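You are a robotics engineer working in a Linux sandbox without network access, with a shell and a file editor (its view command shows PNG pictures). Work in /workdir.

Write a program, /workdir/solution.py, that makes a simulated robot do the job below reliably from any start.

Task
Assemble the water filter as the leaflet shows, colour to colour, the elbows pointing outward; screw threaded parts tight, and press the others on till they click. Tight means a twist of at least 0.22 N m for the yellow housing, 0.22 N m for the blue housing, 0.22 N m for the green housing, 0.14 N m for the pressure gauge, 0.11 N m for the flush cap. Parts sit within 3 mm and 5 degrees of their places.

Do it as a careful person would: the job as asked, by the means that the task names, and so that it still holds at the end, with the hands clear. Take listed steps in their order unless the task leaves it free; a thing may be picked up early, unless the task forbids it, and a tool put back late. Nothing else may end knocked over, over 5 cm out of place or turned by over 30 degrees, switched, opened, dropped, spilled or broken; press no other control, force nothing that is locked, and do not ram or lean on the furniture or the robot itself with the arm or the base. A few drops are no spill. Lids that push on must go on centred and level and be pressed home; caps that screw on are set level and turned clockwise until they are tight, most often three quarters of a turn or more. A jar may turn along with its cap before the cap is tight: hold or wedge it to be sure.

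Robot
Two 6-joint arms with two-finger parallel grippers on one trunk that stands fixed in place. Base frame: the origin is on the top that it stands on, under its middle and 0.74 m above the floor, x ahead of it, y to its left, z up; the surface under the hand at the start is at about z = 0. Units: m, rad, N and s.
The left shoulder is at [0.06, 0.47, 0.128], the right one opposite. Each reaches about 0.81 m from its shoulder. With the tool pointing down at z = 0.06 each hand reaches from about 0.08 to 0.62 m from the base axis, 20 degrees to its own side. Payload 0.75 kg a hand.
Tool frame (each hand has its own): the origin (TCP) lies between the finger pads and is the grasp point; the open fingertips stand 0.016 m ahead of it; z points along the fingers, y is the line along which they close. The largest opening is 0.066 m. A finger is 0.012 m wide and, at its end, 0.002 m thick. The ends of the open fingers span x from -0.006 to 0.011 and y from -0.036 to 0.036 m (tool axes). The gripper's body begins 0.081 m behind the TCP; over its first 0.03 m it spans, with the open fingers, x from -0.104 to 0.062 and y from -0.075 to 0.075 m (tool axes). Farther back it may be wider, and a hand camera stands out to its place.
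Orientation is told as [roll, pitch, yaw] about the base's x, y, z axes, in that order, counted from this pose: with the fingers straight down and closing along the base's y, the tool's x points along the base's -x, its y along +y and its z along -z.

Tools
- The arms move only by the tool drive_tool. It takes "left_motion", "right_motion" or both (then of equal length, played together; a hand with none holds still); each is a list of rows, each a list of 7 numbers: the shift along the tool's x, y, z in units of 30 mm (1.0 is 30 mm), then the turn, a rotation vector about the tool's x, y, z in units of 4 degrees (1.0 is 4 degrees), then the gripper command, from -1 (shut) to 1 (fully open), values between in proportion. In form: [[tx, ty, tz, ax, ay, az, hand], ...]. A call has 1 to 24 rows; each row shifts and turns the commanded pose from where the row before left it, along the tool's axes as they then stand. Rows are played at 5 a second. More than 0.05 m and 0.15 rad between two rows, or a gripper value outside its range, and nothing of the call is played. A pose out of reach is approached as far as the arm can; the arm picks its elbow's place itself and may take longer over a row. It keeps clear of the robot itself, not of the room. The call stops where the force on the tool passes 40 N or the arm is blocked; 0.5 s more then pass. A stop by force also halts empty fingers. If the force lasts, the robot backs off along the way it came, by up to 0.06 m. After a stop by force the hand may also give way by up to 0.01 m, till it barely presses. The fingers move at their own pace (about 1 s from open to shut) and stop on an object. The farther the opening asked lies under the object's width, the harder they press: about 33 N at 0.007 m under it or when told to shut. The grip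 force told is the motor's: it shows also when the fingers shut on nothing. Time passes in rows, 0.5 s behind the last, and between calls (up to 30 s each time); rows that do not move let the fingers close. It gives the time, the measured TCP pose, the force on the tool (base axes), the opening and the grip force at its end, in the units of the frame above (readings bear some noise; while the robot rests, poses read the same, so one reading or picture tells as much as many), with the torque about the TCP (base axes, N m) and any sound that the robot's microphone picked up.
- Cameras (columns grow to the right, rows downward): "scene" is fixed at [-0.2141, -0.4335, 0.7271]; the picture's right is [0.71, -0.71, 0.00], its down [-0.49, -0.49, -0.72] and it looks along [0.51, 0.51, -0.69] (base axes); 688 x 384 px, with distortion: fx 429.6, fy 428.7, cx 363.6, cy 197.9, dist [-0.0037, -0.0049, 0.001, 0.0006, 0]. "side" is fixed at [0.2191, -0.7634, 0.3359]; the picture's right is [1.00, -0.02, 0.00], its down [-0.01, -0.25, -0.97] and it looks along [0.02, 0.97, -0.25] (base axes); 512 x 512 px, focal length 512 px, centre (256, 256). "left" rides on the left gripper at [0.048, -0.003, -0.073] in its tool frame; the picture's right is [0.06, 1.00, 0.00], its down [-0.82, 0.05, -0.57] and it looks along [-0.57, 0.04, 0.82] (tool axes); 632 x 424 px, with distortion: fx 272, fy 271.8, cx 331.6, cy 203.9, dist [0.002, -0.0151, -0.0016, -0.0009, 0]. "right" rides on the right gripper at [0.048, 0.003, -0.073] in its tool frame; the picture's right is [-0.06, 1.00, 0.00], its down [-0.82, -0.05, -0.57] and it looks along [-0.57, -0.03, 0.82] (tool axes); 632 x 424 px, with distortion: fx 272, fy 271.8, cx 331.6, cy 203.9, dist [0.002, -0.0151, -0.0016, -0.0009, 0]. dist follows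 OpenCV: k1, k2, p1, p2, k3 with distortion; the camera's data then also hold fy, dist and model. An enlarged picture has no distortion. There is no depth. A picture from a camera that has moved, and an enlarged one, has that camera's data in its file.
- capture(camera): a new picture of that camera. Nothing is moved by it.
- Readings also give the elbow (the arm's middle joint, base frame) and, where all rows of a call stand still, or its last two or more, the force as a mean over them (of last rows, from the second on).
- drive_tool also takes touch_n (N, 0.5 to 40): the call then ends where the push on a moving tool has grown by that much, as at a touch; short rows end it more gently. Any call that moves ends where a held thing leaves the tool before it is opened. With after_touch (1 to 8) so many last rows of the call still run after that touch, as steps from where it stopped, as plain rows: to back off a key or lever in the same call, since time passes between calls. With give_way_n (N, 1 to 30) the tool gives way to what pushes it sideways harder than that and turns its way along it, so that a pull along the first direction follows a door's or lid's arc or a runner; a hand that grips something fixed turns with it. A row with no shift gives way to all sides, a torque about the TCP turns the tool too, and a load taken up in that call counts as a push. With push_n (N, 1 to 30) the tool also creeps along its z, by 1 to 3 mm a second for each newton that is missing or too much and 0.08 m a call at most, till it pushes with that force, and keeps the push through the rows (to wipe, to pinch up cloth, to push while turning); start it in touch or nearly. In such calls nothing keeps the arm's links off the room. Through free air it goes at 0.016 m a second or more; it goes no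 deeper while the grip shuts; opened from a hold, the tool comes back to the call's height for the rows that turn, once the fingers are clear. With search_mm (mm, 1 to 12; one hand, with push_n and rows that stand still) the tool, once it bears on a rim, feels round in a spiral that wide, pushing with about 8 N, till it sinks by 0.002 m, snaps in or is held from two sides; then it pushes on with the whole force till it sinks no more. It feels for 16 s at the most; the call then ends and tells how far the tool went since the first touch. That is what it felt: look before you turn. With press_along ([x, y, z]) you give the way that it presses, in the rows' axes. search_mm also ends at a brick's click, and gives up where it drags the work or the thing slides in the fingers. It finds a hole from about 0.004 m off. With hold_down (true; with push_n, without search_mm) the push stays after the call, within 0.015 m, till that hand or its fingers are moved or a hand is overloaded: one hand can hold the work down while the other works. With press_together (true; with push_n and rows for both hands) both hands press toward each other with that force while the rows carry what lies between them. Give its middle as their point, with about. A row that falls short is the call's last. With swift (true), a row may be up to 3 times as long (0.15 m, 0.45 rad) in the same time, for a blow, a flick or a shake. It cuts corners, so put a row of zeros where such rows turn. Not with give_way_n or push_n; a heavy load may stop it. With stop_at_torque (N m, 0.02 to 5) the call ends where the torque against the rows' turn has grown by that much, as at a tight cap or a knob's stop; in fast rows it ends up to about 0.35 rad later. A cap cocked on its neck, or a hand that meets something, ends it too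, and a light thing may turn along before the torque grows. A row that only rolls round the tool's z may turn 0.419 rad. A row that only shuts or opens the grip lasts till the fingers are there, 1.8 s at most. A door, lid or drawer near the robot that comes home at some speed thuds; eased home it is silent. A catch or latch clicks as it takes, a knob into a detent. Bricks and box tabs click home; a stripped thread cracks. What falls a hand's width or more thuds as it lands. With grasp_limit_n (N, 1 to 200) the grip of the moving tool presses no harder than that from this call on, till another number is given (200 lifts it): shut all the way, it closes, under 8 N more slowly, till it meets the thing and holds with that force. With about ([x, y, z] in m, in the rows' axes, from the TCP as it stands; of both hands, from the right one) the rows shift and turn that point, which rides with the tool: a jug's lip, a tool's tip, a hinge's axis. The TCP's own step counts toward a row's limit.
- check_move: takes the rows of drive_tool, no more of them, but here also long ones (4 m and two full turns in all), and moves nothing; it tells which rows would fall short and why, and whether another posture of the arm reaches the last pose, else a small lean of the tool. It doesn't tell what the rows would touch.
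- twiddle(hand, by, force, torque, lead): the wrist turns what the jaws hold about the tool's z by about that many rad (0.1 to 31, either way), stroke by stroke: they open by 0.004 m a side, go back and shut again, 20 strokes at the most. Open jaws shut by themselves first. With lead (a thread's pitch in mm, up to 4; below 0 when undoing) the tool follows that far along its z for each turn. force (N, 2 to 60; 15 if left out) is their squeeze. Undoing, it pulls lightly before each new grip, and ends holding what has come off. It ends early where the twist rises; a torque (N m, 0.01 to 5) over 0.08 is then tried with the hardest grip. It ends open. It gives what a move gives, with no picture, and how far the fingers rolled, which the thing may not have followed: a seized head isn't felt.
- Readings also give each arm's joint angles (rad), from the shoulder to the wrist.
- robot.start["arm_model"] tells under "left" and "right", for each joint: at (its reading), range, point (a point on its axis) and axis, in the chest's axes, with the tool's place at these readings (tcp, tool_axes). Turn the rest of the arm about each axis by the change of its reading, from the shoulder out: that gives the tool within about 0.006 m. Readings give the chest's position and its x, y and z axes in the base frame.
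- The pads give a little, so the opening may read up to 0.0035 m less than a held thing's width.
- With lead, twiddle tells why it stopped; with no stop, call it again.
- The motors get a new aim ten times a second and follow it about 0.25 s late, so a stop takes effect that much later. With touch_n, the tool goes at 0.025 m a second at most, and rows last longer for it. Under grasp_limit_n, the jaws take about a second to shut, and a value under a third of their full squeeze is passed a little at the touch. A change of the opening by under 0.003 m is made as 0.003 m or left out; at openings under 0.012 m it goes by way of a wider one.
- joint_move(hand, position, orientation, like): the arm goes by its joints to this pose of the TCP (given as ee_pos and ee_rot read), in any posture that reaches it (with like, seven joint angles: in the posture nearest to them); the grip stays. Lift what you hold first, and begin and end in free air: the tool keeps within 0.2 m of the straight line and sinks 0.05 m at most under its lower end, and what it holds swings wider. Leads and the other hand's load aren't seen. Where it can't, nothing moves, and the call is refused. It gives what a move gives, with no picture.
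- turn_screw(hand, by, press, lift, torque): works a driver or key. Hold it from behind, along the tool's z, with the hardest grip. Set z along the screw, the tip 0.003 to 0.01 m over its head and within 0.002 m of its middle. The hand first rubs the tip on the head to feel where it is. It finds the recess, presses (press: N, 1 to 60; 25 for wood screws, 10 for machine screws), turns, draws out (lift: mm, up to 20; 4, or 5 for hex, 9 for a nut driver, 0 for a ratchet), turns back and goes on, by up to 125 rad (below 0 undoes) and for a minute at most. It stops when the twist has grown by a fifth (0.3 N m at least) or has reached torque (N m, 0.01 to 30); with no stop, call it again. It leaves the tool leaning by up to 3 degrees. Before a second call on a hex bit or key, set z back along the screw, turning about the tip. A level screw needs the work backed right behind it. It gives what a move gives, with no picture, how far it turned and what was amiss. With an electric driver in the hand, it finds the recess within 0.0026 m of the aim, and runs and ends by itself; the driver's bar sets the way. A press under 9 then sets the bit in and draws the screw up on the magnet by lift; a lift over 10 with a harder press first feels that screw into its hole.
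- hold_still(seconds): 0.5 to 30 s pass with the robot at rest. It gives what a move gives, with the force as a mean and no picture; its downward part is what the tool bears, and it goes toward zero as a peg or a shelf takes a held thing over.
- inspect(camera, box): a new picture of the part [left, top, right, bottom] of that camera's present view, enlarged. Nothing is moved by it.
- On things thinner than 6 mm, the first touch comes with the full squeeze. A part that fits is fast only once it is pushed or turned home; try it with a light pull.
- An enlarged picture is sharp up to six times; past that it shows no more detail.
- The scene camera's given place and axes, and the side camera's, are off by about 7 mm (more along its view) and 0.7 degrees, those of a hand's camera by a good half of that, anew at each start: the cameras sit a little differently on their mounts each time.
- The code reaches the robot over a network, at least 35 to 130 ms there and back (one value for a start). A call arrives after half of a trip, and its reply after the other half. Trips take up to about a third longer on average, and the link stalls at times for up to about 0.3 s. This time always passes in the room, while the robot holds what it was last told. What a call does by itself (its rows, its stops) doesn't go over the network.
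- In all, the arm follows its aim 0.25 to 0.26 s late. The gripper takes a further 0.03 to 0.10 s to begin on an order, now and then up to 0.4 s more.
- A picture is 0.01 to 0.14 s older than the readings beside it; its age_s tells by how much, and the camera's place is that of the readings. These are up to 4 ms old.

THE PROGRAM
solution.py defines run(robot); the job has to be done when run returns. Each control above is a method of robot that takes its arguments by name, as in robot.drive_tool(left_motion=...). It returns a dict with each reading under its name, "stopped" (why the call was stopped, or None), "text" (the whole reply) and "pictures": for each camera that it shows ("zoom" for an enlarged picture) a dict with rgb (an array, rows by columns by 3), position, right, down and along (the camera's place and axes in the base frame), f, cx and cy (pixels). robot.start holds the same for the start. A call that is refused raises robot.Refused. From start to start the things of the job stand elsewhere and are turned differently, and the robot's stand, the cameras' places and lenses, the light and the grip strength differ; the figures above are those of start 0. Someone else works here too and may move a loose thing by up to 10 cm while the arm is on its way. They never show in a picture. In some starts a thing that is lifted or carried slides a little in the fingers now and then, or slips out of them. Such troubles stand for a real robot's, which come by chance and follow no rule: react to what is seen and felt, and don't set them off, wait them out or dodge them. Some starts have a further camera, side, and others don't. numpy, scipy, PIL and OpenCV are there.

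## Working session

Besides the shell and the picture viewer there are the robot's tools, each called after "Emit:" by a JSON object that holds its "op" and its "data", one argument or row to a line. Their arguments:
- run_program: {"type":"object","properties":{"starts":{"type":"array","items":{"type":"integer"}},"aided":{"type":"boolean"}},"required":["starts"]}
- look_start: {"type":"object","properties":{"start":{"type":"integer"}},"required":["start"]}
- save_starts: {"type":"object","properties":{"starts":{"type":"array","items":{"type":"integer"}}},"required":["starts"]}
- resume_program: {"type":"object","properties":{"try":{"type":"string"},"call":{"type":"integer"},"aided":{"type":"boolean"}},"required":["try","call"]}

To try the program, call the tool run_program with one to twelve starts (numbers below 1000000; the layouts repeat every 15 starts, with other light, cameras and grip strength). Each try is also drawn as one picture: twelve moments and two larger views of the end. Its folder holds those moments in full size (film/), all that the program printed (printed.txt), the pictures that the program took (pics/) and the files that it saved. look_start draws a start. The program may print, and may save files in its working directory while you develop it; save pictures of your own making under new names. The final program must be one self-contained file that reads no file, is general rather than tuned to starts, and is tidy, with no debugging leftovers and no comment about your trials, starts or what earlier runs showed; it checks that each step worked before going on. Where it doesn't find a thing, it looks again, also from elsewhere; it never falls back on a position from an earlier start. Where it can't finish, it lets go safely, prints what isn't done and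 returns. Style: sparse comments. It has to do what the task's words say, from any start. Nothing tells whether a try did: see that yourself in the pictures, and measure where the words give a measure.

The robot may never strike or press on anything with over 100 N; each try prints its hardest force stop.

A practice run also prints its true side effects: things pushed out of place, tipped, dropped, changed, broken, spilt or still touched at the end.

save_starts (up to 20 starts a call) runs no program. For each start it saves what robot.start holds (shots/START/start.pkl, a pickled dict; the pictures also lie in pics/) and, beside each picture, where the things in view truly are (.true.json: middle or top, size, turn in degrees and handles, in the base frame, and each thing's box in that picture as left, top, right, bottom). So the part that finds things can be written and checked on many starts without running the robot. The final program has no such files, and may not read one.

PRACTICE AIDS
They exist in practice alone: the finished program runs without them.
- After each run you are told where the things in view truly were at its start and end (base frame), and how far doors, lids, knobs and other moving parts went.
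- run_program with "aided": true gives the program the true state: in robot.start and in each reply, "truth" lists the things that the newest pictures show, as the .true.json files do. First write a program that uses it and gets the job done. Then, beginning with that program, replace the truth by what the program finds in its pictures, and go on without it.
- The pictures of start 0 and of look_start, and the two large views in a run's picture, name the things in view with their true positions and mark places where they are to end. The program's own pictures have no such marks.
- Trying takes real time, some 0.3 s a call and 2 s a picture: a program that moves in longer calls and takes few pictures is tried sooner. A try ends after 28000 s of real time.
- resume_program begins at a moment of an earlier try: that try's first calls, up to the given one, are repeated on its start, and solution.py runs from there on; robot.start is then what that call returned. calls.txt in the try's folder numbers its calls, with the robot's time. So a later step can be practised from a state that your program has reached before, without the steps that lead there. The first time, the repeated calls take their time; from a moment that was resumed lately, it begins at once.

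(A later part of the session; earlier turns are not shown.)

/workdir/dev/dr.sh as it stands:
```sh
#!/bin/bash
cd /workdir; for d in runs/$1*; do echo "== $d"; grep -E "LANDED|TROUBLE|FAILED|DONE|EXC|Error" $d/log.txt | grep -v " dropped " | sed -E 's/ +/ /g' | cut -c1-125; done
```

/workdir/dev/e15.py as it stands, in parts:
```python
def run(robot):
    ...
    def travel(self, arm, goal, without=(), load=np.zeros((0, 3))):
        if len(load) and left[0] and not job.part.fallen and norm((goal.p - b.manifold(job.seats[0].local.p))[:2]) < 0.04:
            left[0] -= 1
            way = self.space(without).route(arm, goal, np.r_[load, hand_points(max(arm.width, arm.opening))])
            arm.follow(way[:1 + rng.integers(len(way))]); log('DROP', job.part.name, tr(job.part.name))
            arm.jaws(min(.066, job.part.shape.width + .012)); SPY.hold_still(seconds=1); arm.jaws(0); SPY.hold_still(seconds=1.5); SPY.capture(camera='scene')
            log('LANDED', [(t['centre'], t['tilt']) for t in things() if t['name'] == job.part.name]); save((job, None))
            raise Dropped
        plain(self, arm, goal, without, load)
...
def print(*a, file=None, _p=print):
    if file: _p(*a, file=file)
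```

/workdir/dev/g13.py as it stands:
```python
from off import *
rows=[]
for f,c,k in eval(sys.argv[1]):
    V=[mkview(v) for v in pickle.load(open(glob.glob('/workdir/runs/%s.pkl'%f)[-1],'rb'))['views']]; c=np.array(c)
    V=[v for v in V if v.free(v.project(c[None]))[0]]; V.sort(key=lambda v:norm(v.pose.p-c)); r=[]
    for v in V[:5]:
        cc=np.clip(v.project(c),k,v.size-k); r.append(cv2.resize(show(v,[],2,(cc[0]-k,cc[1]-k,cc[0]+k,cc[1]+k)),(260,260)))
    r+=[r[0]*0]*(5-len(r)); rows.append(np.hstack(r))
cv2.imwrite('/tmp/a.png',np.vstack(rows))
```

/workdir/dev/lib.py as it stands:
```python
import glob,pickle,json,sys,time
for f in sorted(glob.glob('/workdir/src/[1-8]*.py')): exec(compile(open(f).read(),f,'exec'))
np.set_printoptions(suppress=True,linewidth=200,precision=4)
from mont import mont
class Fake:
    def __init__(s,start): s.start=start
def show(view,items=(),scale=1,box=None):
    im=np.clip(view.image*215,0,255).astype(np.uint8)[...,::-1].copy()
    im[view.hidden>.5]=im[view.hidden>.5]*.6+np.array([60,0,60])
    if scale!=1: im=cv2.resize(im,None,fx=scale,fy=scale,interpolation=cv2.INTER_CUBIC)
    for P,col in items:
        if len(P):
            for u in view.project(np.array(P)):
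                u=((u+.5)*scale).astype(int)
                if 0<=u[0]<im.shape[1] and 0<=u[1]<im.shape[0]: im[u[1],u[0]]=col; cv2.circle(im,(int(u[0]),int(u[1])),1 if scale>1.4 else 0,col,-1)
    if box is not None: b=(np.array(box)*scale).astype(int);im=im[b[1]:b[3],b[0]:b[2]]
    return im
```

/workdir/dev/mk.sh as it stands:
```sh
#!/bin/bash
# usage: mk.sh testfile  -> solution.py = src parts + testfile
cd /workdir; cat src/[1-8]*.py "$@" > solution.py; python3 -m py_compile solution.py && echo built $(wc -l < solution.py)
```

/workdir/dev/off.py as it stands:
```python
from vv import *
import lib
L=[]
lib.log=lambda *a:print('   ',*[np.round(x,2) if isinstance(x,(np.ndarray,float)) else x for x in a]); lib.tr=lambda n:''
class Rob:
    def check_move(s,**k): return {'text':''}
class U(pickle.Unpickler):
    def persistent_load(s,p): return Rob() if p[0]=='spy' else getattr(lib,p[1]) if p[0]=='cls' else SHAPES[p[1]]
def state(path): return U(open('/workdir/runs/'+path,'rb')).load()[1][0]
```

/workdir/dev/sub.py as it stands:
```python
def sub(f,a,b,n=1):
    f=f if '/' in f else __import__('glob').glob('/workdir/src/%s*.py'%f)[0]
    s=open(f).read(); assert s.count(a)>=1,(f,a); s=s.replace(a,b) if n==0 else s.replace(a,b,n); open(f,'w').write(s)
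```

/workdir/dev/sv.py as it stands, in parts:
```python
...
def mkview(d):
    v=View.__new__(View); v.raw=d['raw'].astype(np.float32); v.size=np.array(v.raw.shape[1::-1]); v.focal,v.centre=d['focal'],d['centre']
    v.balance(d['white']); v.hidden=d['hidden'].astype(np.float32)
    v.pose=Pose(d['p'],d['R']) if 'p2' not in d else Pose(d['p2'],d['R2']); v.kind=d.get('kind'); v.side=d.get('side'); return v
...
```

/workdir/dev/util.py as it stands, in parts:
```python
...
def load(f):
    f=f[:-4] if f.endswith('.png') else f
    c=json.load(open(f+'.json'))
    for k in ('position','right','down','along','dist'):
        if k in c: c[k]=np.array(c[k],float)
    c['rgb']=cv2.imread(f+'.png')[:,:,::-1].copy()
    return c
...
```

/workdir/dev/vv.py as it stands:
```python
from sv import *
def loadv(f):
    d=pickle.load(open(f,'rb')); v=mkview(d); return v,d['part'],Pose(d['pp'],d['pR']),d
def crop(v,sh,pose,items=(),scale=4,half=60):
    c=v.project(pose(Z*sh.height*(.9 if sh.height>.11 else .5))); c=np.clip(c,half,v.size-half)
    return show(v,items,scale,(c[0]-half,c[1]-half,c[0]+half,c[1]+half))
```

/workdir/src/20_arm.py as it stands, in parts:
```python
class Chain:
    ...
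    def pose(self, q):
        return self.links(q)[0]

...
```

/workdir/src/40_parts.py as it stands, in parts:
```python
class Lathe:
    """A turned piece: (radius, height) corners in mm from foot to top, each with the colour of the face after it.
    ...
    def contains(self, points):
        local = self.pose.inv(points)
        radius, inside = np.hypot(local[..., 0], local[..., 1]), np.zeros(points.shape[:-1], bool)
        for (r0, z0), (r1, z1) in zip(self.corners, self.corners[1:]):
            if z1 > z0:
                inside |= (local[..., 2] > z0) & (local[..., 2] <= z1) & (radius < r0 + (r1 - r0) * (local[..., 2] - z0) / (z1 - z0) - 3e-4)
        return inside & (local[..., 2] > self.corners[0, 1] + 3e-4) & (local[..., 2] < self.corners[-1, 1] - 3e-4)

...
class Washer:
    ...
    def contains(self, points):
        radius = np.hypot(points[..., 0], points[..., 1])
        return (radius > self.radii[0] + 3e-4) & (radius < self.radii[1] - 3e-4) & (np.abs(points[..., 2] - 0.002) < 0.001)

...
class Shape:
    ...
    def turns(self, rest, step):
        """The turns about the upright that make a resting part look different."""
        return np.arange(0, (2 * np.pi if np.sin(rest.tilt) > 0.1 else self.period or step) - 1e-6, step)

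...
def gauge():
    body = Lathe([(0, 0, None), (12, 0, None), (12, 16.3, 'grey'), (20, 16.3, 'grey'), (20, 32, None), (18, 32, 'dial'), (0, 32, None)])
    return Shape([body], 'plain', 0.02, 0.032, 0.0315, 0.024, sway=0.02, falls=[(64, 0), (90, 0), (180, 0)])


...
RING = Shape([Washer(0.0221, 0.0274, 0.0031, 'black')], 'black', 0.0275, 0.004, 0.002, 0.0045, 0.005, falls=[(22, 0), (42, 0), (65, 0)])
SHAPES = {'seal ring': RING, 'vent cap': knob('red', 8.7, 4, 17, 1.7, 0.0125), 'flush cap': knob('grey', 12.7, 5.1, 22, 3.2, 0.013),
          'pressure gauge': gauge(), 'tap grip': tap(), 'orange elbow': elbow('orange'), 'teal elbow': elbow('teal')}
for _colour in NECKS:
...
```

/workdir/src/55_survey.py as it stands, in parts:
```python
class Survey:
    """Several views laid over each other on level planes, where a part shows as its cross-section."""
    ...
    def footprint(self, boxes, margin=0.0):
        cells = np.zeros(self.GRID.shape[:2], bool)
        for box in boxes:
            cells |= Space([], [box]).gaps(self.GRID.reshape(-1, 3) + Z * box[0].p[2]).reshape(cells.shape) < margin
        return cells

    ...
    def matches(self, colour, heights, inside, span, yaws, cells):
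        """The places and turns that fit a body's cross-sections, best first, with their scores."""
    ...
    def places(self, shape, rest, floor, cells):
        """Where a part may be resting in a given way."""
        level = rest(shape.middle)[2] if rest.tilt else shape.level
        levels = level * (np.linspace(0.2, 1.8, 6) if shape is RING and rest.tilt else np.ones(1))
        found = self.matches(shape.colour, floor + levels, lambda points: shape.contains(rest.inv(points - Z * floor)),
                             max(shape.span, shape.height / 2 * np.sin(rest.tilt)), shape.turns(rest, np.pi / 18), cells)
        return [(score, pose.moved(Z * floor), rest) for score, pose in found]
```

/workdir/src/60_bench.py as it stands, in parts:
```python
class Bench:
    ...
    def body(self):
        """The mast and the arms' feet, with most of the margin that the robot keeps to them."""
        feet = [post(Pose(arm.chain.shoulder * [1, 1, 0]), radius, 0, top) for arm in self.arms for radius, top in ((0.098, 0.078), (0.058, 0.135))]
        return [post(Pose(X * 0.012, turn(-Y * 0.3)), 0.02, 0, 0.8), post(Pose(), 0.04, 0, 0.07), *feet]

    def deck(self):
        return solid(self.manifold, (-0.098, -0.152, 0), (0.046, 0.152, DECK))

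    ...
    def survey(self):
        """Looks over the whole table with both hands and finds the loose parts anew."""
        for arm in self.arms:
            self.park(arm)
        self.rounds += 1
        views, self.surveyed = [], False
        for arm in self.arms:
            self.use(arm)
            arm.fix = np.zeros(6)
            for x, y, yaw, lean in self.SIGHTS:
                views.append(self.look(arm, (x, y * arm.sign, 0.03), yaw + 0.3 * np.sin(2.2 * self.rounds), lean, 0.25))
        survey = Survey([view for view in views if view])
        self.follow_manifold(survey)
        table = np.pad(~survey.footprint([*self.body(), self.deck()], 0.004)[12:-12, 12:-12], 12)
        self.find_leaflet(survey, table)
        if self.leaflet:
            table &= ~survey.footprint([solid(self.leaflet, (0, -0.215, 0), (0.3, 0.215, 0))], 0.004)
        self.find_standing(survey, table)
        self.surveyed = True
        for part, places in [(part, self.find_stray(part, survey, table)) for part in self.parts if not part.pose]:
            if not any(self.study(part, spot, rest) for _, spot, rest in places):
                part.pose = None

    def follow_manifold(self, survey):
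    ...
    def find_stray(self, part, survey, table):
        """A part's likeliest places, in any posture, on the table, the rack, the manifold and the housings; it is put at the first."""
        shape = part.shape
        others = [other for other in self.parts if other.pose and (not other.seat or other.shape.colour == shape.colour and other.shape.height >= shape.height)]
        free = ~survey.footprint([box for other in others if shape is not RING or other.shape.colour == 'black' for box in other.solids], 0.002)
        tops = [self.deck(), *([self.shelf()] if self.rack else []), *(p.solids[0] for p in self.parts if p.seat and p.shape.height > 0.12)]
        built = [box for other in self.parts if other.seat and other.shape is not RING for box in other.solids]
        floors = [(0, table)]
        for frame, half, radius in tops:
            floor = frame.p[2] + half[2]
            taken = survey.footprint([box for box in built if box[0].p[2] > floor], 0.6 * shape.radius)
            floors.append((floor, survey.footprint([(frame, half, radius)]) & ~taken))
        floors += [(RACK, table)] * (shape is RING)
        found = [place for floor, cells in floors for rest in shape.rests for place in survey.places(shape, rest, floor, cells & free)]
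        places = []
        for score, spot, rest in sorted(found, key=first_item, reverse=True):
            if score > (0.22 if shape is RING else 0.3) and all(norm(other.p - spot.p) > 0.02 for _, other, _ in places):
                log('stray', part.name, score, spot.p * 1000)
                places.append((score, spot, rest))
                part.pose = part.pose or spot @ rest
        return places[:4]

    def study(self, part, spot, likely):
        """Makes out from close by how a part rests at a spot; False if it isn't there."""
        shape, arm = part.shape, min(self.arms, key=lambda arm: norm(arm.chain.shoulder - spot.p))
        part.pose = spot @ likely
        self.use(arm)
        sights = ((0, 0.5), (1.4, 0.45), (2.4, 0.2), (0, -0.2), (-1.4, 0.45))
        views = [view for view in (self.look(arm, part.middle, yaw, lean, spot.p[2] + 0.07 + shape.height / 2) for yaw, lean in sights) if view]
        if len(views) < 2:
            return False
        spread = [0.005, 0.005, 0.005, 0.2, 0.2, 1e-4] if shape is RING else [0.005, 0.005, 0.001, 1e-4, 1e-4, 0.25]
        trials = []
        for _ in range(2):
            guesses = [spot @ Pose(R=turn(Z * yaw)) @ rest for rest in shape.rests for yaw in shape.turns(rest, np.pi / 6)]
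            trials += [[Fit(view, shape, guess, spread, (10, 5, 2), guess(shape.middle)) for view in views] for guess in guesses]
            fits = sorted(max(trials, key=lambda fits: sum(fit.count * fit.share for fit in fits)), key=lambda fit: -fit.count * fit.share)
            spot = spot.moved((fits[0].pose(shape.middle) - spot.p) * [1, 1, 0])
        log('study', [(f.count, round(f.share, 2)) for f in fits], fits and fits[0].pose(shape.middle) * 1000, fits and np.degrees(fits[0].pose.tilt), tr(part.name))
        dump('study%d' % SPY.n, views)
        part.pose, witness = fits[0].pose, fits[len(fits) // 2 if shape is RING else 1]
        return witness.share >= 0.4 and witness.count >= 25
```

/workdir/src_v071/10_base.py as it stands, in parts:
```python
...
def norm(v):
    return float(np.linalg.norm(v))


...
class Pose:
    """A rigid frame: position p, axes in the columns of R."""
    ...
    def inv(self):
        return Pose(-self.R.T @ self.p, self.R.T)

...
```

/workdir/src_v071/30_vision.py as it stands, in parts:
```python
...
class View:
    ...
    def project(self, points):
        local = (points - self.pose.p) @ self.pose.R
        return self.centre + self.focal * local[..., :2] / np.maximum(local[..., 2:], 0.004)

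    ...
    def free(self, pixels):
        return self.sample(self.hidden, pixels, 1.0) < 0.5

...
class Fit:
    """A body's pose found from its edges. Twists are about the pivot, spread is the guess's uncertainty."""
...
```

Emit:
{"op": "run_program", "data": {
  "starts": [33,38,31,36],
  "aided": true
}}

```text
start 33: the program ran to its end; ended at 1179 s after 613 calls; force stops 0; side effects: none; picture: runs/077_start33/film.png
truly, at the start (base frame, m): seal ring middle [0.407, 0.071, 0.029], turned -89.0 degrees; seal ring middle [0.409, -0.017, 0.029], turned -89.0 degrees; seal ring middle [0.41, -0.105, 0.029], turned -89.0 degrees; yellow cartridge middle [0.378, 0.265, 0.05], turned -91.0 degrees; yellow housing middle [0.448, -0.307, 0.063], turned -109.0 degrees; vent cap middle [0.196, -0.171, 0.009], turned -98.0 degrees; blue cartridge middle [0.511, 0.38, 0.05], turned -69.0 degrees; blue housing middle [0.409, -0.188, 0.063], turned -98.0 degrees; vent cap middle [0.153, -0.207, 0.009], turned -81.0 degrees; green cartridge middle [0.411, 0.198, 0.05], turned -87.0 degrees; green housing middle [0.309, -0.214, 0.063], turned -106.0 degrees; vent cap middle [0.15, -0.283, 0.009], turned -118.0 degrees; orange elbow middle [0.418, 0.143, 0.019], turned 178.0 degrees; teal elbow middle [0.313, 0.256, 0.019], turned -33.0 degrees; tap grip middle [0.227, 0.265, 0.015], turned 19.0 degrees; pressure gauge middle [0.158, 0.226, 0.016], turned -91.0 degrees
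truly, at the end (base frame, m):

start 38: the program ran to its end; ended at 1157 s after 701 calls; force stops 0; side effects: none; picture: runs/077_start38/film.png
truly, at the start (base frame, m): seal ring middle [0.422, 0.083, 0.029], turned -94.0 degrees; seal ring middle [0.415, -0.005, 0.029], turned -94.0 degrees; seal ring middle [0.409, -0.092, 0.029], turned -94.0 degrees; yellow cartridge middle [0.39, 0.348, 0.05], turned -54.0 degrees; yellow housing middle [0.449, -0.277, 0.063], turned -111.0 degrees; vent cap middle [0.196, -0.196, 0.009], turned -91.0 degrees; blue cartridge middle [0.435, 0.418, 0.05], turned -114.0 degrees; blue housing middle [0.409, -0.193, 0.063], turned -79.0 degrees; vent cap middle [0.191, -0.155, 0.009], turned -111.0 degrees; green cartridge middle [0.444, 0.162, 0.05], turned -84.0 degrees; green housing middle [0.321, -0.217, 0.063], turned -85.0 degrees; vent cap middle [0.244, -0.198, 0.009], turned -75.0 degrees; orange elbow middle [0.324, 0.252, 0.019], turned -177.0 degrees; teal elbow middle [0.458, 0.253, 0.019], turned -23.0 degrees; tap grip middle [0.138, 0.156, 0.015], turned 24.0 degrees; pressure gauge middle [0.15, 0.347, 0.016], turned -99.0 degrees
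truly, at the end (base frame, m): seal ring middle [0.422, 0.083, 0.029], turned -94.0 degrees; seal ring middle [0.415, -0.005, 0.029], turned -94.0 degrees; seal ring middle [0.409, -0.092, 0.029], turned -94.0 degrees; yellow cartridge middle [0.39, 0.348, 0.05], turned -54.0 degrees; yellow housing middle [0.449, -0.277, 0.063], turned -111.0 degrees; vent cap middle [0.196, -0.196, 0.009], turned -91.0 degrees; blue cartridge middle [0.435, 0.418, 0.05], turned -114.0 degrees; blue housing middle [0.409, -0.193, 0.063], turned -79.0 degrees; vent cap middle [0.191, -0.155, 0.009], turned -111.0 degrees; green cartridge middle [0.444, 0.162, 0.05], turned -84.0 degrees; green housing middle [0.321, -0.217, 0.063], turned -85.0 degrees; vent cap middle [0.244, -0.198, 0.009], turned -75.0 degrees; orange elbow middle [0.324, 0.252, 0.019], turned -177.0 degrees; teal elbow middle [0.458, 0.253, 0.019], turned -23.0 degrees; tap grip middle [0.138, 0.156, 0.015], turned 24.0 degrees; pressure gauge middle [0.351, 0.218, 0.02], turned -67.0 degrees

start 31: the program ran to its end; ended at 1098 s after 736 calls; force stops 0; side effects: none; picture: runs/077_start31/film.png
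truly, at the start (base frame, m): seal ring middle [0.421, 0.106, 0.029], turned -91.0 degrees; seal ring middle [0.42, 0.018, 0.029], turned -91.0 degrees; seal ring middle [0.418, -0.07, 0.029], turned -91.0 degrees; yellow cartridge middle [0.438, 0.328, 0.05], turned -97.0 degrees; yellow housing middle [0.426, -0.273, 0.063], turned -107.0 degrees; vent cap middle [0.155, -0.08, 0.009], turned -75.0 degrees; blue cartridge middle [0.344, 0.391, 0.05], turned -95.0 degrees; blue housing middle [0.437, -0.164, 0.063], turned -84.0 degrees; vent cap middle [0.148, -0.19, 0.009], turned -118.0 degrees; green cartridge middle [0.448, 0.265, 0.05], turned -92.0 degrees; green housing middle [0.318, -0.204, 0.063], turned -99.0 degrees; vent cap middle [0.189, -0.236, 0.009], turned -116.0 degrees; orange elbow middle [0.354, 0.271, 0.019], turned 154.0 degrees; teal elbow middle [0.318, 0.33, 0.019], turned -18.0 degrees; tap grip middle [0.153, 0.207, 0.015], turned -31.0 degrees; pressure gauge middle [0.202, 0.346, 0.016], turned -88.0 degrees
truly, at the end (base frame, m): seal ring middle [0.421, 0.106, 0.029], turned -91.0 degrees; seal ring middle [0.42, 0.018, 0.029], turned -91.0 degrees; seal ring middle [0.418, -0.07, 0.029], turned -91.0 degrees; yellow cartridge middle [0.438, 0.328, 0.05], turned -97.0 degrees; yellow housing middle [0.426, -0.273, 0.063], turned -107.0 degrees; vent cap middle [0.155, -0.08, 0.009], turned -75.0 degrees; blue cartridge middle [0.344, 0.391, 0.05], turned -95.0 degrees; blue housing middle [0.437, -0.164, 0.063], turned -84.0 degrees; vent cap middle [0.148, -0.19, 0.009], turned -118.0 degrees; green cartridge middle [0.448, 0.265, 0.05], turned -92.0 degrees; green housing middle [0.318, -0.204, 0.063], turned -99.0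 degrees; vent cap middle [0.189, -0.236, 0.009], turned -116.0 degrees; orange elbow middle [0.354, 0.271, 0.019], turned 154.0 degrees; teal elbow middle [0.318, 0.33, 0.019], turned -18.0 degrees; tap grip middle [0.153, 0.207, 0.015], turned -31.0 degrees; pressure gauge middle [0.152, 0.387, 0.016], turned -170.0 degrees

start 36: the program ran to its end; ended at 1409 s after 872 calls; force stops 0; side effects: none; picture: runs/077_start36/film.png
truly, at the start (base frame, m): seal ring middle [0.422, 0.154, 0.029], turned -77.0 degrees; seal ring middle [0.442, 0.068, 0.029], turned -77.0 degrees; seal ring middle [0.461, -0.018, 0.029], turned -77.0 degrees; yellow cartridge middle [0.403, 0.361, 0.05], turned -109.0 degrees; yellow housing middle [0.545, -0.158, 0.063], turned -74.0 degrees; vent cap middle [0.154, -0.083, 0.009], turned -65.0 degrees; blue cartridge middle [0.264, 0.342, 0.05], turned -124.0 degrees; blue housing middle [0.454, -0.214, 0.063], turned -113.0 degrees; vent cap middle [0.368, -0.246, 0.009], turned -98.0 degrees; green cartridge middle [0.484, 0.233, 0.05], turned -83.0 degrees; green housing middle [0.337, -0.183, 0.063], turned -62.0 degrees; vent cap middle [0.24, -0.167, 0.009], turned -70.0 degrees; orange elbow middle [0.307, 0.28, 0.019], turned -157.0 degrees; teal elbow middle [0.413, 0.257, 0.019], turned 25.0 degrees; tap grip middle [0.16, 0.16, 0.015], turned 11.0 degrees; pressure gauge middle [0.131, 0.238, 0.016], turned -120.0 degrees
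truly, at the end (base frame, m): seal ring middle [0.422, 0.154, 0.029], turned -77.0 degrees; seal ring middle [0.442, 0.068, 0.029], turned -77.0 degrees; seal ring middle [0.461, -0.018, 0.029], turned -77.0 degrees; yellow cartridge middle [0.403, 0.361, 0.05], turned -109.0 degrees; yellow housing middle [0.545, -0.158, 0.063], turned -74.0 degrees; vent cap middle [0.154, -0.083, 0.009], turned -65.0 degrees; blue cartridge middle [0.264, 0.342, 0.05], turned -124.0 degrees; blue housing middle [0.454, -0.214, 0.063], turned -113.0 degrees; vent cap middle [0.368, -0.246, 0.009], turned -98.0 degrees; green cartridge middle [0.484, 0.233, 0.05], turned -83.0 degrees; green housing middle [0.337, -0.183, 0.063], turned -62.0 degrees; vent cap middle [0.24, -0.167, 0.009], turned -70.0 degrees; orange elbow middle [0.307, 0.28, 0.019], turned -157.0 degrees; teal elbow middle [0.413, 0.257, 0.019], turned 25.0 degrees; tap grip middle [0.16, 0.16, 0.015], turned 11.0 degrees; pressure gauge middle [0.059, 0.278, 0.016], turned -117.0 degrees
```

```bash
cd /workdir && dev/dr.sh 077; grep -h UPSIDE runs/077*/log.txt
```

```text
== runs/077_start31
[104] LANDED [([0.152, 0.387, 0.016], 180)]
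[231] TROUBLE pressure gauge no hand gets a grip on it [([0.152, 0.387, 0.016], -170.0, 180)]
[310] TROUBLE pressure gauge it was not found [([0.152, 0.387, 0.016], -170.0, 180)]
[396] TROUBLE pressure gauge it was not found [([0.152, 0.387, 0.016], -170.0, 180)]
[528] TROUBLE pressure gauge no hand gets a grip on it [([0.152, 0.387, 0.016], -170.0, 180)]
[614] TROUBLE pressure gauge it was not found [([0.152, 0.387, 0.016], -170.0, 180)]
[736] TROUBLE pressure gauge no hand gets a grip on it [([0.152, 0.387, 0.016], -170.0, 180)]
[736] DONE False
== runs/077_start33
[94] LANDED [([0.18, 0.182, 0.12], 7)]
[187] TROUBLE pressure gauge it was not found [([0.18, 0.182, 0.12], -65.0, 7)]
[264] TROUBLE pressure gauge it was not found [([0.18, 0.182, 0.12], -65.0, 7)]
[350] TROUBLE pressure gauge it was not found [([0.18, 0.182, 0.12], -65.0, 7)]
[441] TROUBLE pressure gauge it was not found [([0.18, 0.182, 0.12], -65.0, 7)]
[521] TROUBLE pressure gauge it was not found [([0.18, 0.182, 0.12], -65.0, 7)]
[613] TROUBLE pressure gauge it was not found [([0.18, 0.182, 0.12], -65.0, 7)]
[613] DONE False
== runs/077_start36
[93] LANDED [([0.133, 0.237, 0.016], 0)]
[160] LANDED [([0.132, 0.239, 0.016], 0)]
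[228] LANDED [([0.059, 0.278, 0.016], 180)]
[368] TROUBLE pressure gauge no hand gets a grip on it [([0.059, 0.278, 0.016], -117.0, 180)]
[461] TROUBLE pressure gauge it was not found [([0.059, 0.278, 0.016], -117.0, 180)]
[547] TROUBLE pressure gauge it was not found [([0.059, 0.278, 0.016], -117.0, 180)]
[639] TROUBLE pressure gauge it was not found [([0.059, 0.278, 0.016], -117.0, 180)]
[783] TROUBLE pressure gauge no hand gets a grip on it [([0.059, 0.278, 0.016], -117.0, 180)]
[872] TROUBLE pressure gauge it was not found [([0.059, 0.278, 0.016], -117.0, 180)]
[872] DONE False
== runs/077_start38
[108] LANDED [([0.351, 0.218, 0.02], 168)]
[196] TROUBLE pressure gauge it was not found [([0.351, 0.218, 0.02], -67.0, 168)]
[279] TROUBLE pressure gauge it was not found [([0.351, 0.218, 0.02], -67.0, 168)]
[373] TROUBLE pressure gauge it was not found [([0.351, 0.218, 0.02], -67.0, 168)]
[496] TROUBLE pressure gauge no hand gets a grip on it [([0.351, 0.218, 0.02], -67.0, 168)]
[587] TROUBLE pressure gauge it was not found [([0.351, 0.218, 0.02], -67.0, 168)]
[701] TROUBLE pressure gauge no hand gets a grip on it [([0.351, 0.218, 0.02], -67.0, 168)]
[701] DONE False
[183] UPSIDE [0.152, 0.387, 0.016] [ 0.05 -0.    0.02]
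[306] UPSIDE [0.059, 0.278, 0.016] [0.   0.05 0.02]
```

```bash
cd /workdir/dev && grep -hE "stray|study" ../runs/077_start31/log.txt | head -24 | sed -E 's/ +/ /g' | cut -c1-120; python3 g13.py "[('077_start31/survey*',(.152,.387,.016),40),('077_start36/survey*',(.059,.278,.016),40)]"
```

```text
[153] stray pressure gauge 0.51 [328. 180. 35.96]
[153] stray pressure gauge 0.49 [328. 90. 35.96]
[153] stray pressure gauge 0.4 [48. 8. 0.]
[153] stray pressure gauge 0.39 [330. -98. 35.96]
[153] stray pressure gauge 0.35 [308. -56. 35.96]
[153] stray pressure gauge 0.35 [ 14. -44. 0.]
[153] stray pressure gauge 0.35 [ 4. 48. 0.]
[153] stray pressure gauge 0.33 [150. 538. 0.]
[153] stray pressure gauge 0.31 [ 218. -116. 0.]
[166] study [(69, 0.43), (26, 0.16), (18, 0.12), (3, 0.03), (0, 0.0)] [327.09 180.67 55.47] 90.0 [([0.152, 0.387, 0.016]
[176] study [(27, 0.17), (19, 0.17), (17, 0.11), (15, 0.1), (3, 0.03)] [330.76 89.75 53.27] 64.0 [([0.152, 0.387, 0.016]
[183] study [(52, 0.59), (55, 0.5), (16, 0.15)] [50.8 -1.12 19.57] 90.0 [([0.152, 0.387, 0.016], -170.0, 180)]
[275] stray pressure gauge 0.4 [328. 184. 35.96]
[275] stray pressure gauge 0.37 [226. 190. 35.96]
[275] stray pressure gauge 0.37 [34. 32. 0.]
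[275] stray pressure gauge 0.36 [334. 92. 35.96]
[275] stray pressure gauge 0.35 [ 38. -24. 0.]
[275] stray pressure gauge 0.33 [44. -4. 0.]
[275] stray pressure gauge 0.33 [340. -6. 35.96]
[275] stray pressure gauge 0.32 [276. 184. 35.96]
[275] stray pressure gauge 0.31 [210. 188. 0.]
[275] stray pressure gauge 0.3 [210. 102. 0.]
[286] study [(76, 0.47), (18, 0.12), (15, 0.1), (3, 0.03), (0, 0.0)] [327. 181.35 55.34] 90.0 [([0.152, 0.387, 0.016], -
[296] study [(66, 0.42), (26, 0.17), (9, 0.06), (6, 0.05), (0, 0.0)] [226.07 182.47 55.51] 90.0 [([0.152, 0.387, 0.016],
```

View /tmp/a.png

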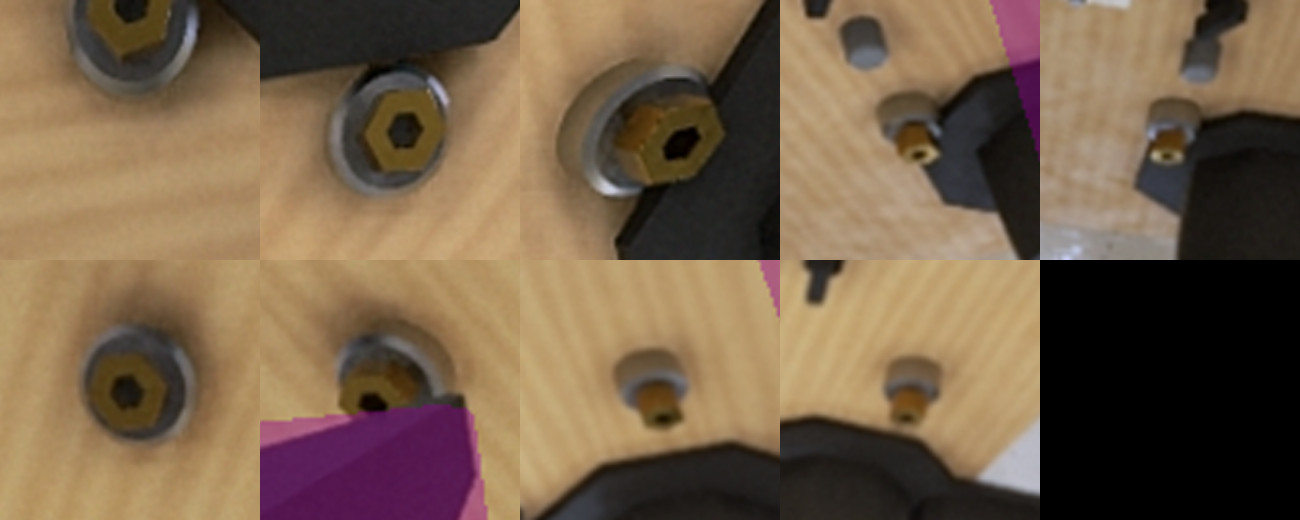

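```bash
cd /workdir/dev && python3 - <<'EOF'
from sub import sub
sub('40', "Lathe([(0, 0, None), (12, 0, None), (12, 16.3, 'grey')", "Lathe([(0, 0, 'hole'), (4.8, 0, None), (12, 0, None), (12, 16.3, 'grey')")
EOF
cat > g17.py <<'EOF'
from off import *
sh=SHAPES['pressure gauge']
for run,n,c in (('077_start31',183,(.152,.387,0)),('077_start36',306,(.059,.278,0))):
    job=state(run+'/state_%d.pkl'%n); b=job.bench
    S=Survey([mkview(v) for v in pickle.load(open('/workdir/runs/%s/survey%d.pkl'%(run,n),'rb'))['views']])
    table = np.pad(~S.footprint([*b.body(), b.deck()], 0.02)[12:-12, 12:-12], 12)
    near=np.linalg.norm(S.GRID-c,axis=-1)<.01
    for col in ('plain','grey'):
      for r0,r1 in ((0,.0197),(.012,.0197),(.012,.018)):
        f=lambda P:(np.hypot(P[...,0],P[...,1])<r1)&(np.hypot(P[...,0],P[...,1])>=r0)
        print(col,r0,r1,[(round(s,2),p.p[:2]) for s,p in S.matches(col,[.015],f,.02,[0],near)[:1]+S.matches(col,[.015],f,.02,[0],table&~near)])
    V=[v for v in S.views if v.free(v.project(np.array([c])))[0]]; V.sort(key=lambda v:norm(v.pose.p-c))
    for rest in (sh.rests[0],sh.rests[-1]):
        g=Pose(c)@rest; print([(f.count,round(f.share,2),(f.pose.p-g.p)[:2].round(4)) for f in [Fit(v,sh,g,[0.005,0.005,0.001,1e-4,1e-4,0.25],(10,5,2),g(sh.middle)) for v in V[:4]]])
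EOF
python3 g17.py | sed 's/array//g'
```

```text
plain 0 0.0197 [(0.3, ([0.152, 0.386])), (0.5, ([0.154, 0.286])), (0.49, ([ 0.43 , -0.272])), (0.37, ([0.544, 0.144]))]
plain 0.012 0.0197 [(0.49, ([0.154, 0.386])), (0.31, ([ 0.432, -0.272])), (0.28, ([0.544, 0.142])), (0.21, ([0.316, 0.334]))]
plain 0.012 0.018 [(0.45, ([0.154, 0.386])), (0.33, ([ 0.43 , -0.272])), (0.28, ([0.544, 0.144])), (0.22, ([0.45 , 0.268]))]
grey 0 0.0197 [(0.32, ([0.152, 0.386])), (0.53, ([0.154, 0.29 ])), (0.49, ([ 0.43 , -0.272])), (0.29, ([0.542, 0.024]))]
grey 0.012 0.0197 [(0.5, ([0.152, 0.386])), (0.3, ([ 0.432, -0.272])), (0.26, ([0.546, 0.024])), (0.25, ([0.314, 0.334]))]
grey 0.012 0.018 [(0.46, ([0.154, 0.386])), (0.32, ([ 0.43 , -0.272])), (0.26, ([0.544, 0.024])), (0.26, ([0.314, 0.334]))]
[(54, 0.47, ([ 0.0003, -0.0004])), (60, 0.39, ([-0.0004, -0.0023])), (58, 0.36, ([ 0.0015, -0.0009])), (53, 0.33, ([-0.0001, -0.0073]))]
[(75, 0.74, ([-0.0017, -0.0003])), (83, 0.54, ([ 0.0004, -0.0007])), (71, 0.5, ([ 0.0009, -0.0002])), (77, 0.55, ([ 0.0004, -0.0013]))]
plain 0 0.0197 [(0.28, ([0.06 , 0.282])), (0.57, ([ 0.552, -0.154])), (0.51, ([0.176, 0.41 ])), (0.4, ([ 0.58 , -0.076]))]
plain 0.012 0.0197 [(0.43, ([0.06 , 0.282])), (0.37, ([ 0.552, -0.154])), (0.3, ([ 0.58 , -0.074])), (0.22, ([0.548, 0.312]))]
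plain 0.012 0.018 [(0.4, ([0.06 , 0.282])), (0.4, ([ 0.552, -0.154])), (0.28, ([ 0.578, -0.076])), (0.23, ([0.546, 0.312]))]
grey 0 0.0197 [(0.29, ([0.06 , 0.282])), (0.61, ([ 0.552, -0.154])), (0.53, ([0.176, 0.41 ])), (0.28, ([ 0.46, -0.2 ]))]
grey 0.012 0.0197 [(0.43, ([0.06, 0.28])), (0.4, ([ 0.552, -0.154])), (0.24, ([0.572, 0.192])), (0.22, ([0.264, 0.344]))]
grey 0.012 0.018 [(0.4, ([0.06 , 0.282])), (0.42, ([ 0.552, -0.154])), (0.25, ([0.57 , 0.194])), (0.24, ([ 0.586, -0.032]))]
[(52, 0.35, ([0.0008, 0.0048])), (25, 0.25, ([ 0.0027, -0.0006])), (46, 0.28, ([-0.0009, -0.003 ])), (46, 0.28, ([ 0.0023, -0.0056]))]
[(88, 0.58, ([0.0001, 0.0025])), (40, 0.36, ([0.0003, 0.0025])), (84, 0.6, ([-0.0006,  0.0012])), (82, 0.58, ([0.0004, 0.0014]))]
```

```bash
cd /workdir/dev && python3 - <<'EOF'
from sub import sub
sub('55', '''        level = rest(shape.middle)[2] if rest.tilt else shape.level
        levels = level * (np.linspace(0.2, 1.8, 6) if shape is RING and rest.tilt else np.ones(1))
        found = self.matches(shape.colour, floor + levels, lambda points: shape.contains(rest.inv(points - Z * floor)),
                             max(shape.span, shape.height / 2 * np.sin(rest.tilt)), shape.turns(rest, np.pi / 18), cells)
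''', '''        def inside(points):
            local = rest.inv(points - Z * floor)
            return shape.contains(local) & ~(face_down & shape.contains(local - Z * 0.005))

        face_down = shape is GAUGE and rest.tilt > 3
        level = rest(shape.middle)[2] - 0.002 * face_down if rest.tilt else shape.level
        levels = level * (np.linspace(0.2, 1.8, 6) if shape is RING and rest.tilt else np.ones(1))
        span = max(shape.span, shape.height / 2 * np.sin(rest.tilt))
        found = self.matches(shape.colour, floor + levels, inside, span, shape.turns(rest, np.pi / 18), cells)
''')
sub('40', "SHAPES = {'seal ring'", "GAUGE = gauge()\nSHAPES = {'seal ring'")
sub('40', "'pressure gauge': gauge(),", "'pressure gauge': GAUGE,")
sub('60', """            if not any(self.study(part, spot, rest) for _, spot, rest in places):
                part.pose = None
""", """            best = (0.4, None)
            for _, spot, rest in places:
                if best[0] < 0.65:
                    best = max(best, self.study(part, spot, rest), key=first_item)
            part.pose = best[1]
""")
sub('60', "at a spot; False if it isn't there.", "at a spot; gives how well that fits, and the pose.")
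sub('60', """        if len(views) < 2:
            return False
""", """        if len(views) < 2:
            return 0, None
""")
sub('60', """        part.pose, witness = fits[0].pose, fits[len(fits) // 2 if shape is RING else 1]
        return witness.share >= 0.4 and witness.count >= 25""", """        witness = fits[len(fits) // 2 if shape is RING else 1]
        return witness.share * (witness.count >= 25), fits[0].pose""")
sub('60', "return places[:4]", "return places[:7]")
sub('60', """for box in other.solids], 0.002)
""", """for box in other.solids], 0.002)
        free &= ~survey.footprint(self.body(), 0.7 * shape.radius)
""")
EOF
sed -i 's/    if not part.pose: b.study.*/    pass/' e15.py; sed -i 's/arm.jaws(min(.066, job.part.shape.width + .012)); SPY.hold_still(seconds=1); arm.jaws(0); SPY.hold_still(seconds=1.5)/arm.jaws(min(.066, job.part.shape.width + .012)); SPY.hold_still(seconds=2); arm.jaws(0); SPY.hold_still(seconds=1.5)/' e15.py; cd ..;  dev/mk.sh dev/harness.py dev/exp.py dev/e15.py
```

```text
built 1967
```

Emit:
{"op": "run_program", "data": {
  "starts": [38,31,36,32],
  "aided": true
}}

```text
start 38: the program ran to its end; ended at 1747 s after 903 calls; force stops 0; side effects: none; picture: runs/078_start38/film.png
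truly, at the start (base frame, m): seal ring middle [0.422, 0.083, 0.029], turned -94.0 degrees; seal ring middle [0.415, -0.005, 0.029], turned -94.0 degrees; seal ring middle [0.409, -0.092, 0.029], turned -94.0 degrees; yellow cartridge middle [0.39, 0.348, 0.05], turned -54.0 degrees; yellow housing middle [0.449, -0.277, 0.063], turned -111.0 degrees; vent cap middle [0.196, -0.196, 0.009], turned -91.0 degrees; blue cartridge middle [0.435, 0.418, 0.05], turned -114.0 degrees; blue housing middle [0.409, -0.193, 0.063], turned -79.0 degrees; vent cap middle [0.191, -0.155, 0.009], turned -111.0 degrees; green cartridge middle [0.444, 0.162, 0.05], turned -84.0 degrees; green housing middle [0.321, -0.217, 0.063], turned -85.0 degrees; vent cap middle [0.244, -0.198, 0.009], turned -75.0 degrees; orange elbow middle [0.324, 0.252, 0.019], turned -177.0 degrees; teal elbow middle [0.458, 0.253, 0.019], turned -23.0 degrees; tap grip middle [0.138, 0.156, 0.015], turned 24.0 degrees; pressure gauge middle [0.15, 0.347, 0.016], turned -99.0 degrees
truly, at the end (base frame, m): seal ring middle [0.422, 0.083, 0.029], turned -94.0 degrees; seal ring middle [0.415, -0.005, 0.029], turned -94.0 degrees; seal ring middle [0.409, -0.092, 0.029], turned -94.0 degrees; yellow cartridge middle [0.39, 0.348, 0.05], turned -54.0 degrees; yellow housing middle [0.449, -0.277, 0.063], turned -111.0 degrees; vent cap middle [0.196, -0.196, 0.009], turned -91.0 degrees; blue cartridge middle [0.435, 0.418, 0.05], turned -114.0 degrees; blue housing middle [0.409, -0.193, 0.063], turned -79.0 degrees; vent cap middle [0.191, -0.155, 0.009], turned -111.0 degrees; green cartridge middle [0.444, 0.162, 0.05], turned -84.0 degrees; green housing middle [0.321, -0.217, 0.063], turned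 -85.0 degrees; vent cap middle [0.244, -0.198, 0.009], turned -75.0 degrees; orange elbow middle [0.324, 0.252, 0.019], turned -177.0 degrees; teal elbow middle [0.458, 0.253, 0.019], turned -23.0 degrees; tap grip middle [0.138, 0.156, 0.015], turned 24.0 degrees; pressure gauge middle [0.273, 0.086, 0.052], turned -2.0 degrees

start 31: the program ran to its end; ended at 2447 s after 1533 calls; force stops 0; side effects: none; picture: runs/078_start31/film.png
truly, at the start (base frame, m): seal ring middle [0.421, 0.106, 0.029], turned -91.0 degrees; seal ring middle [0.42, 0.018, 0.029], turned -91.0 degrees; seal ring middle [0.418, -0.07, 0.029], turned -91.0 degrees; yellow cartridge middle [0.438, 0.328, 0.05], turned -97.0 degrees; yellow housing middle [0.426, -0.273, 0.063], turned -107.0 degrees; vent cap middle [0.155, -0.08, 0.009], turned -75.0 degrees; blue cartridge middle [0.344, 0.391, 0.05], turned -95.0 degrees; blue housing middle [0.437, -0.164, 0.063], turned -84.0 degrees; vent cap middle [0.148, -0.19, 0.009], turned -118.0 degrees; green cartridge middle [0.448, 0.265, 0.05], turned -92.0 degrees; green housing middle [0.318, -0.204, 0.063], turned -99.0 degrees; vent cap middle [0.189, -0.236, 0.009], turned -116.0 degrees; orange elbow middle [0.354, 0.271, 0.019], turned 154.0 degrees; teal elbow middle [0.318, 0.33, 0.019], turned -18.0 degrees; tap grip middle [0.153, 0.207, 0.015], turned -31.0 degrees; pressure gauge middle [0.202, 0.346, 0.016], turned -88.0 degrees
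truly, at the end (base frame, m): seal ring middle [0.421, 0.106, 0.029], turned -91.0 degrees; seal ring middle [0.42, 0.018, 0.029], turned -91.0 degrees; seal ring middle [0.418, -0.07, 0.029], turned -91.0 degrees; yellow cartridge middle [0.438, 0.328, 0.05], turned -97.0 degrees; yellow housing middle [0.426, -0.273, 0.063], turned -107.0 degrees; vent cap middle [0.155, -0.08, 0.009], turned -75.0 degrees; blue cartridge middle [0.344, 0.391, 0.05], turned -95.0 degrees; blue housing middle [0.437, -0.164, 0.063], turned -84.0 degrees; vent cap middle [0.148, -0.19, 0.009], turned -118.0 degrees; green cartridge middle [0.448, 0.265, 0.05], turned -92.0 degrees; green housing middle [0.318, -0.204, 0.063], turned -99.0 degrees; vent cap middle [0.189, -0.236, 0.009], turned -116.0 degrees; orange elbow middle [0.354, 0.271, 0.019], turned 154.0 degrees; teal elbow middle [0.318, 0.33, 0.019], turned -18.0 degrees; tap grip middle [0.153, 0.207, 0.015], turned -31.0 degrees; pressure gauge middle [0.268, 0.032, 0.054], turned -74.0 degrees

start 36: the program ran to its end; ended at 1821 s after 1067 calls; force stops 0; side effects: none; picture: runs/078_start36/film.png
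truly, at the start (base frame, m): seal ring middle [0.422, 0.154, 0.029], turned -77.0 degrees; seal ring middle [0.442, 0.068, 0.029], turned -77.0 degrees; seal ring middle [0.461, -0.018, 0.029], turned -77.0 degrees; yellow cartridge middle [0.403, 0.361, 0.05], turned -109.0 degrees; yellow housing middle [0.545, -0.158, 0.063], turned -74.0 degrees; vent cap middle [0.154, -0.083, 0.009], turned -65.0 degrees; blue cartridge middle [0.264, 0.342, 0.05], turned -124.0 degrees; blue housing middle [0.454, -0.214, 0.063], turned -113.0 degrees; vent cap middle [0.368, -0.246, 0.009], turned -98.0 degrees; green cartridge middle [0.484, 0.233, 0.05], turned -83.0 degrees; green housing middle [0.337, -0.183, 0.063], turned -62.0 degrees; vent cap middle [0.24, -0.167, 0.009], turned -70.0 degrees; orange elbow middle [0.307, 0.28, 0.019], turned -157.0 degrees; teal elbow middle [0.413, 0.257, 0.019], turned 25.0 degrees; tap grip middle [0.16, 0.16, 0.015], turned 11.0 degrees; pressure gauge middle [0.131, 0.238, 0.016], turned -120.0 degrees
truly, at the end (base frame, m): seal ring middle [0.422, 0.154, 0.029], turned -77.0 degrees; seal ring middle [0.442, 0.068, 0.029], turned -77.0 degrees; seal ring middle [0.461, -0.018, 0.029], turned -77.0 degrees; yellow cartridge middle [0.403, 0.361, 0.05], turned -109.0 degrees; yellow housing middle [0.545, -0.158, 0.063], turned -74.0 degrees; vent cap middle [0.154, -0.083, 0.009], turned -65.0 degrees; blue cartridge middle [0.264, 0.342, 0.05], turned -124.0 degrees; blue housing middle [0.454, -0.214, 0.063], turned -113.0 degrees; vent cap middle [0.368, -0.246, 0.009], turned -98.0 degrees; green cartridge middle [0.484, 0.233, 0.05], turned -83.0 degrees; green housing middle [0.337, -0.183, 0.063], turned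 -62.0 degrees; vent cap middle [0.24, -0.167, 0.009], turned -70.0 degrees; orange elbow middle [0.307, 0.28, 0.019], turned -157.0 degrees; teal elbow middle [0.413, 0.257, 0.019], turned 25.0 degrees; tap grip middle [0.16, 0.16, 0.015], turned 11.0 degrees; pressure gauge middle [0.176, 0.09, 0.02], turned -63.0 degrees

start 32: the program crashed; ended at 244 s after 167 calls; force stops 0; side effects: none; picture: runs/078_start32/film.png
truly, at the start (base frame, m): seal ring middle [0.428, 0.116, 0.029], turned -91.0 degrees; seal ring middle [0.426, 0.028, 0.029], turned -91.0 degrees; seal ring middle [0.425, -0.06, 0.029], turned -91.0 degrees; yellow cartridge middle [0.397, 0.316, 0.05], turned -78.0 degrees; yellow housing middle [0.453, -0.302, 0.063], turned -56.0 degrees; vent cap middle [0.216, -0.155, 0.009], turned -74.0 degrees; blue cartridge middle [0.488, 0.315, 0.05], turned -90.0 degrees; blue housing middle [0.408, -0.178, 0.063], turned -106.0 degrees; vent cap middle [0.164, -0.188, 0.009], turned -54.0 degrees; green cartridge middle [0.471, 0.259, 0.05], turned -76.0 degrees; green housing middle [0.31, -0.196, 0.063], turned -79.0 degrees; vent cap middle [0.295, -0.311, 0.009], turned -70.0 degrees; orange elbow middle [0.406, 0.228, 0.019], turned 157.0 degrees; teal elbow middle [0.312, 0.316, 0.019], turned 3.0 degrees; tap grip middle [0.228, 0.239, 0.015], turned -12.0 degrees; pressure gauge middle [0.146, 0.249, 0.016], turned -79.0 degrees
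truly, at the end (base frame, m): seal ring middle [0.428, 0.116, 0.029], turned -91.0 degrees; seal ring middle [0.426, 0.028, 0.029], turned -91.0 degrees; seal ring middle [0.425, -0.06, 0.029], turned -91.0 degrees; yellow cartridge middle [0.397, 0.316, 0.05], turned -78.0 degrees; yellow housing middle [0.453, -0.302, 0.063], turned -56.0 degrees; vent cap middle [0.216, -0.155, 0.009], turned -74.0 degrees; blue cartridge middle [0.488, 0.315, 0.05], turned -90.0 degrees; blue housing middle [0.408, -0.178, 0.063], turned -106.0 degrees; vent cap middle [0.164, -0.188, 0.009], turned -54.0 degrees; green cartridge middle [0.471, 0.259, 0.05], turned -76.0 degrees; green housing middle [0.31, -0.196, 0.063], turned -79.0 degrees; vent cap middle [0.295, -0.311, 0.009], turned -70.0 degrees; orange elbow middle [0.406, 0.228, 0.019], turned 157.0 degrees; teal elbow middle [0.312, 0.316, 0.019], turned 3.0 degrees; tap grip middle [0.228, 0.239, 0.015], turned -12.0 degrees; pressure gauge middle [0.171, 0.327, 0.016], turned 60.0 degrees
Traceback (most recent call last):
  File "solution.py", line 1958, in run
    job.work(); break
    ~~~~~~~~^^
  File "solution.py", line 1801, in work
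    self.fit(seat)
    ~~~~~~~~^^^^^^
  File "solution.py", line 1752, in fit
    aim = home if part.threaded else self.enter(seat, home)
                                     ~~~~~~~~~~^^^^^^^^^^^^
  File "solution.py", line 1549, in enter
    self.carry(target, seat.passing + 0.02)
    ~~~~~~~~~~^^^^^^^^^^^^^^^^^^^^^^^^^^^^^
  File "solution.py", line 1528, in carry
    self.bench.travel(self.arm, self.arm.within_reach(goal, goal(self.grip.p)) or goal, [self.part], self.grip(self.part.shape.skin))
    ~~~~~~~~~~~~~~~~~^^^^^^^^^^^^^^^^^^^^^^^^^^^^^^^^^^^^^^^^^^^^^^^^^^^^^^^^^^^^^^^^^^^^^^^^^^^^^^^^^^^^^^^^^^^^^^^^^^^^^^^^^^^^^^^^
  File "solution.py", line 1948, in travel
    raise Dropped
<run_path>.run.<locals>.Dropped

During handling of the above exception, another exception occurred:

Traceback (most recent call last):
  File "solution.py", line 1960, in run
    part = job.part; job.free_hand(); b.survey()
                                      ~~~~~~~~^^
  File "solution.py", line 1115, in survey
    best = max(best, self.study(part, spot, rest), key=first_item)
                     ~~~~~~~~~~^^^^^^^^^^^^^^^^^^
  File "solution.py", line 1194, in study
    views = [view for view in (self.look(arm, part.middle, yaw, lean, spot.p[2] + 0.07 + shape.height / 2) for yaw, lean in sights) if view]
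                              ^^^^^^^^^^^^^^^^^^^^^^^^^^^^^^^^^^^^^^^^^^^^^^^^^^^^^^^^^^^^^^^^^^^^^^^^^^^^^^^^^^^^^^^^^^^^^^^^^^^^^
  File "solution.py", line 1194, in <genexpr>
    views = [view for view in (self.look(arm, part.middle, yaw, lean, spot.p[2] + 0.07 + shape.height / 2) for yaw, lean in sights) if view]
                               ~~~~~~~~~^^^^^^^^^^^^^^^^^^^^^^^^^^^^^^^^^^^^^^^^^^^^^^^^^^^^^^^^^^^^^^^^^^
  File "solution.py", line 1060, in look
    self.travel(arm, pose)
    ~~~~~~~~~~~^^^^^^^^^^^
  File "solution.py", line 1949, in travel
    plain(self, arm, goal, without, load)
    ~~~~~^^^^^^^^^^^^^^^^^^^^^^^^^^^^^^^^
  File "solution.py", line 1017, in travel
    raise Trouble('the hand does not get there')
<run_path>.Trouble: the hand does not get there
```

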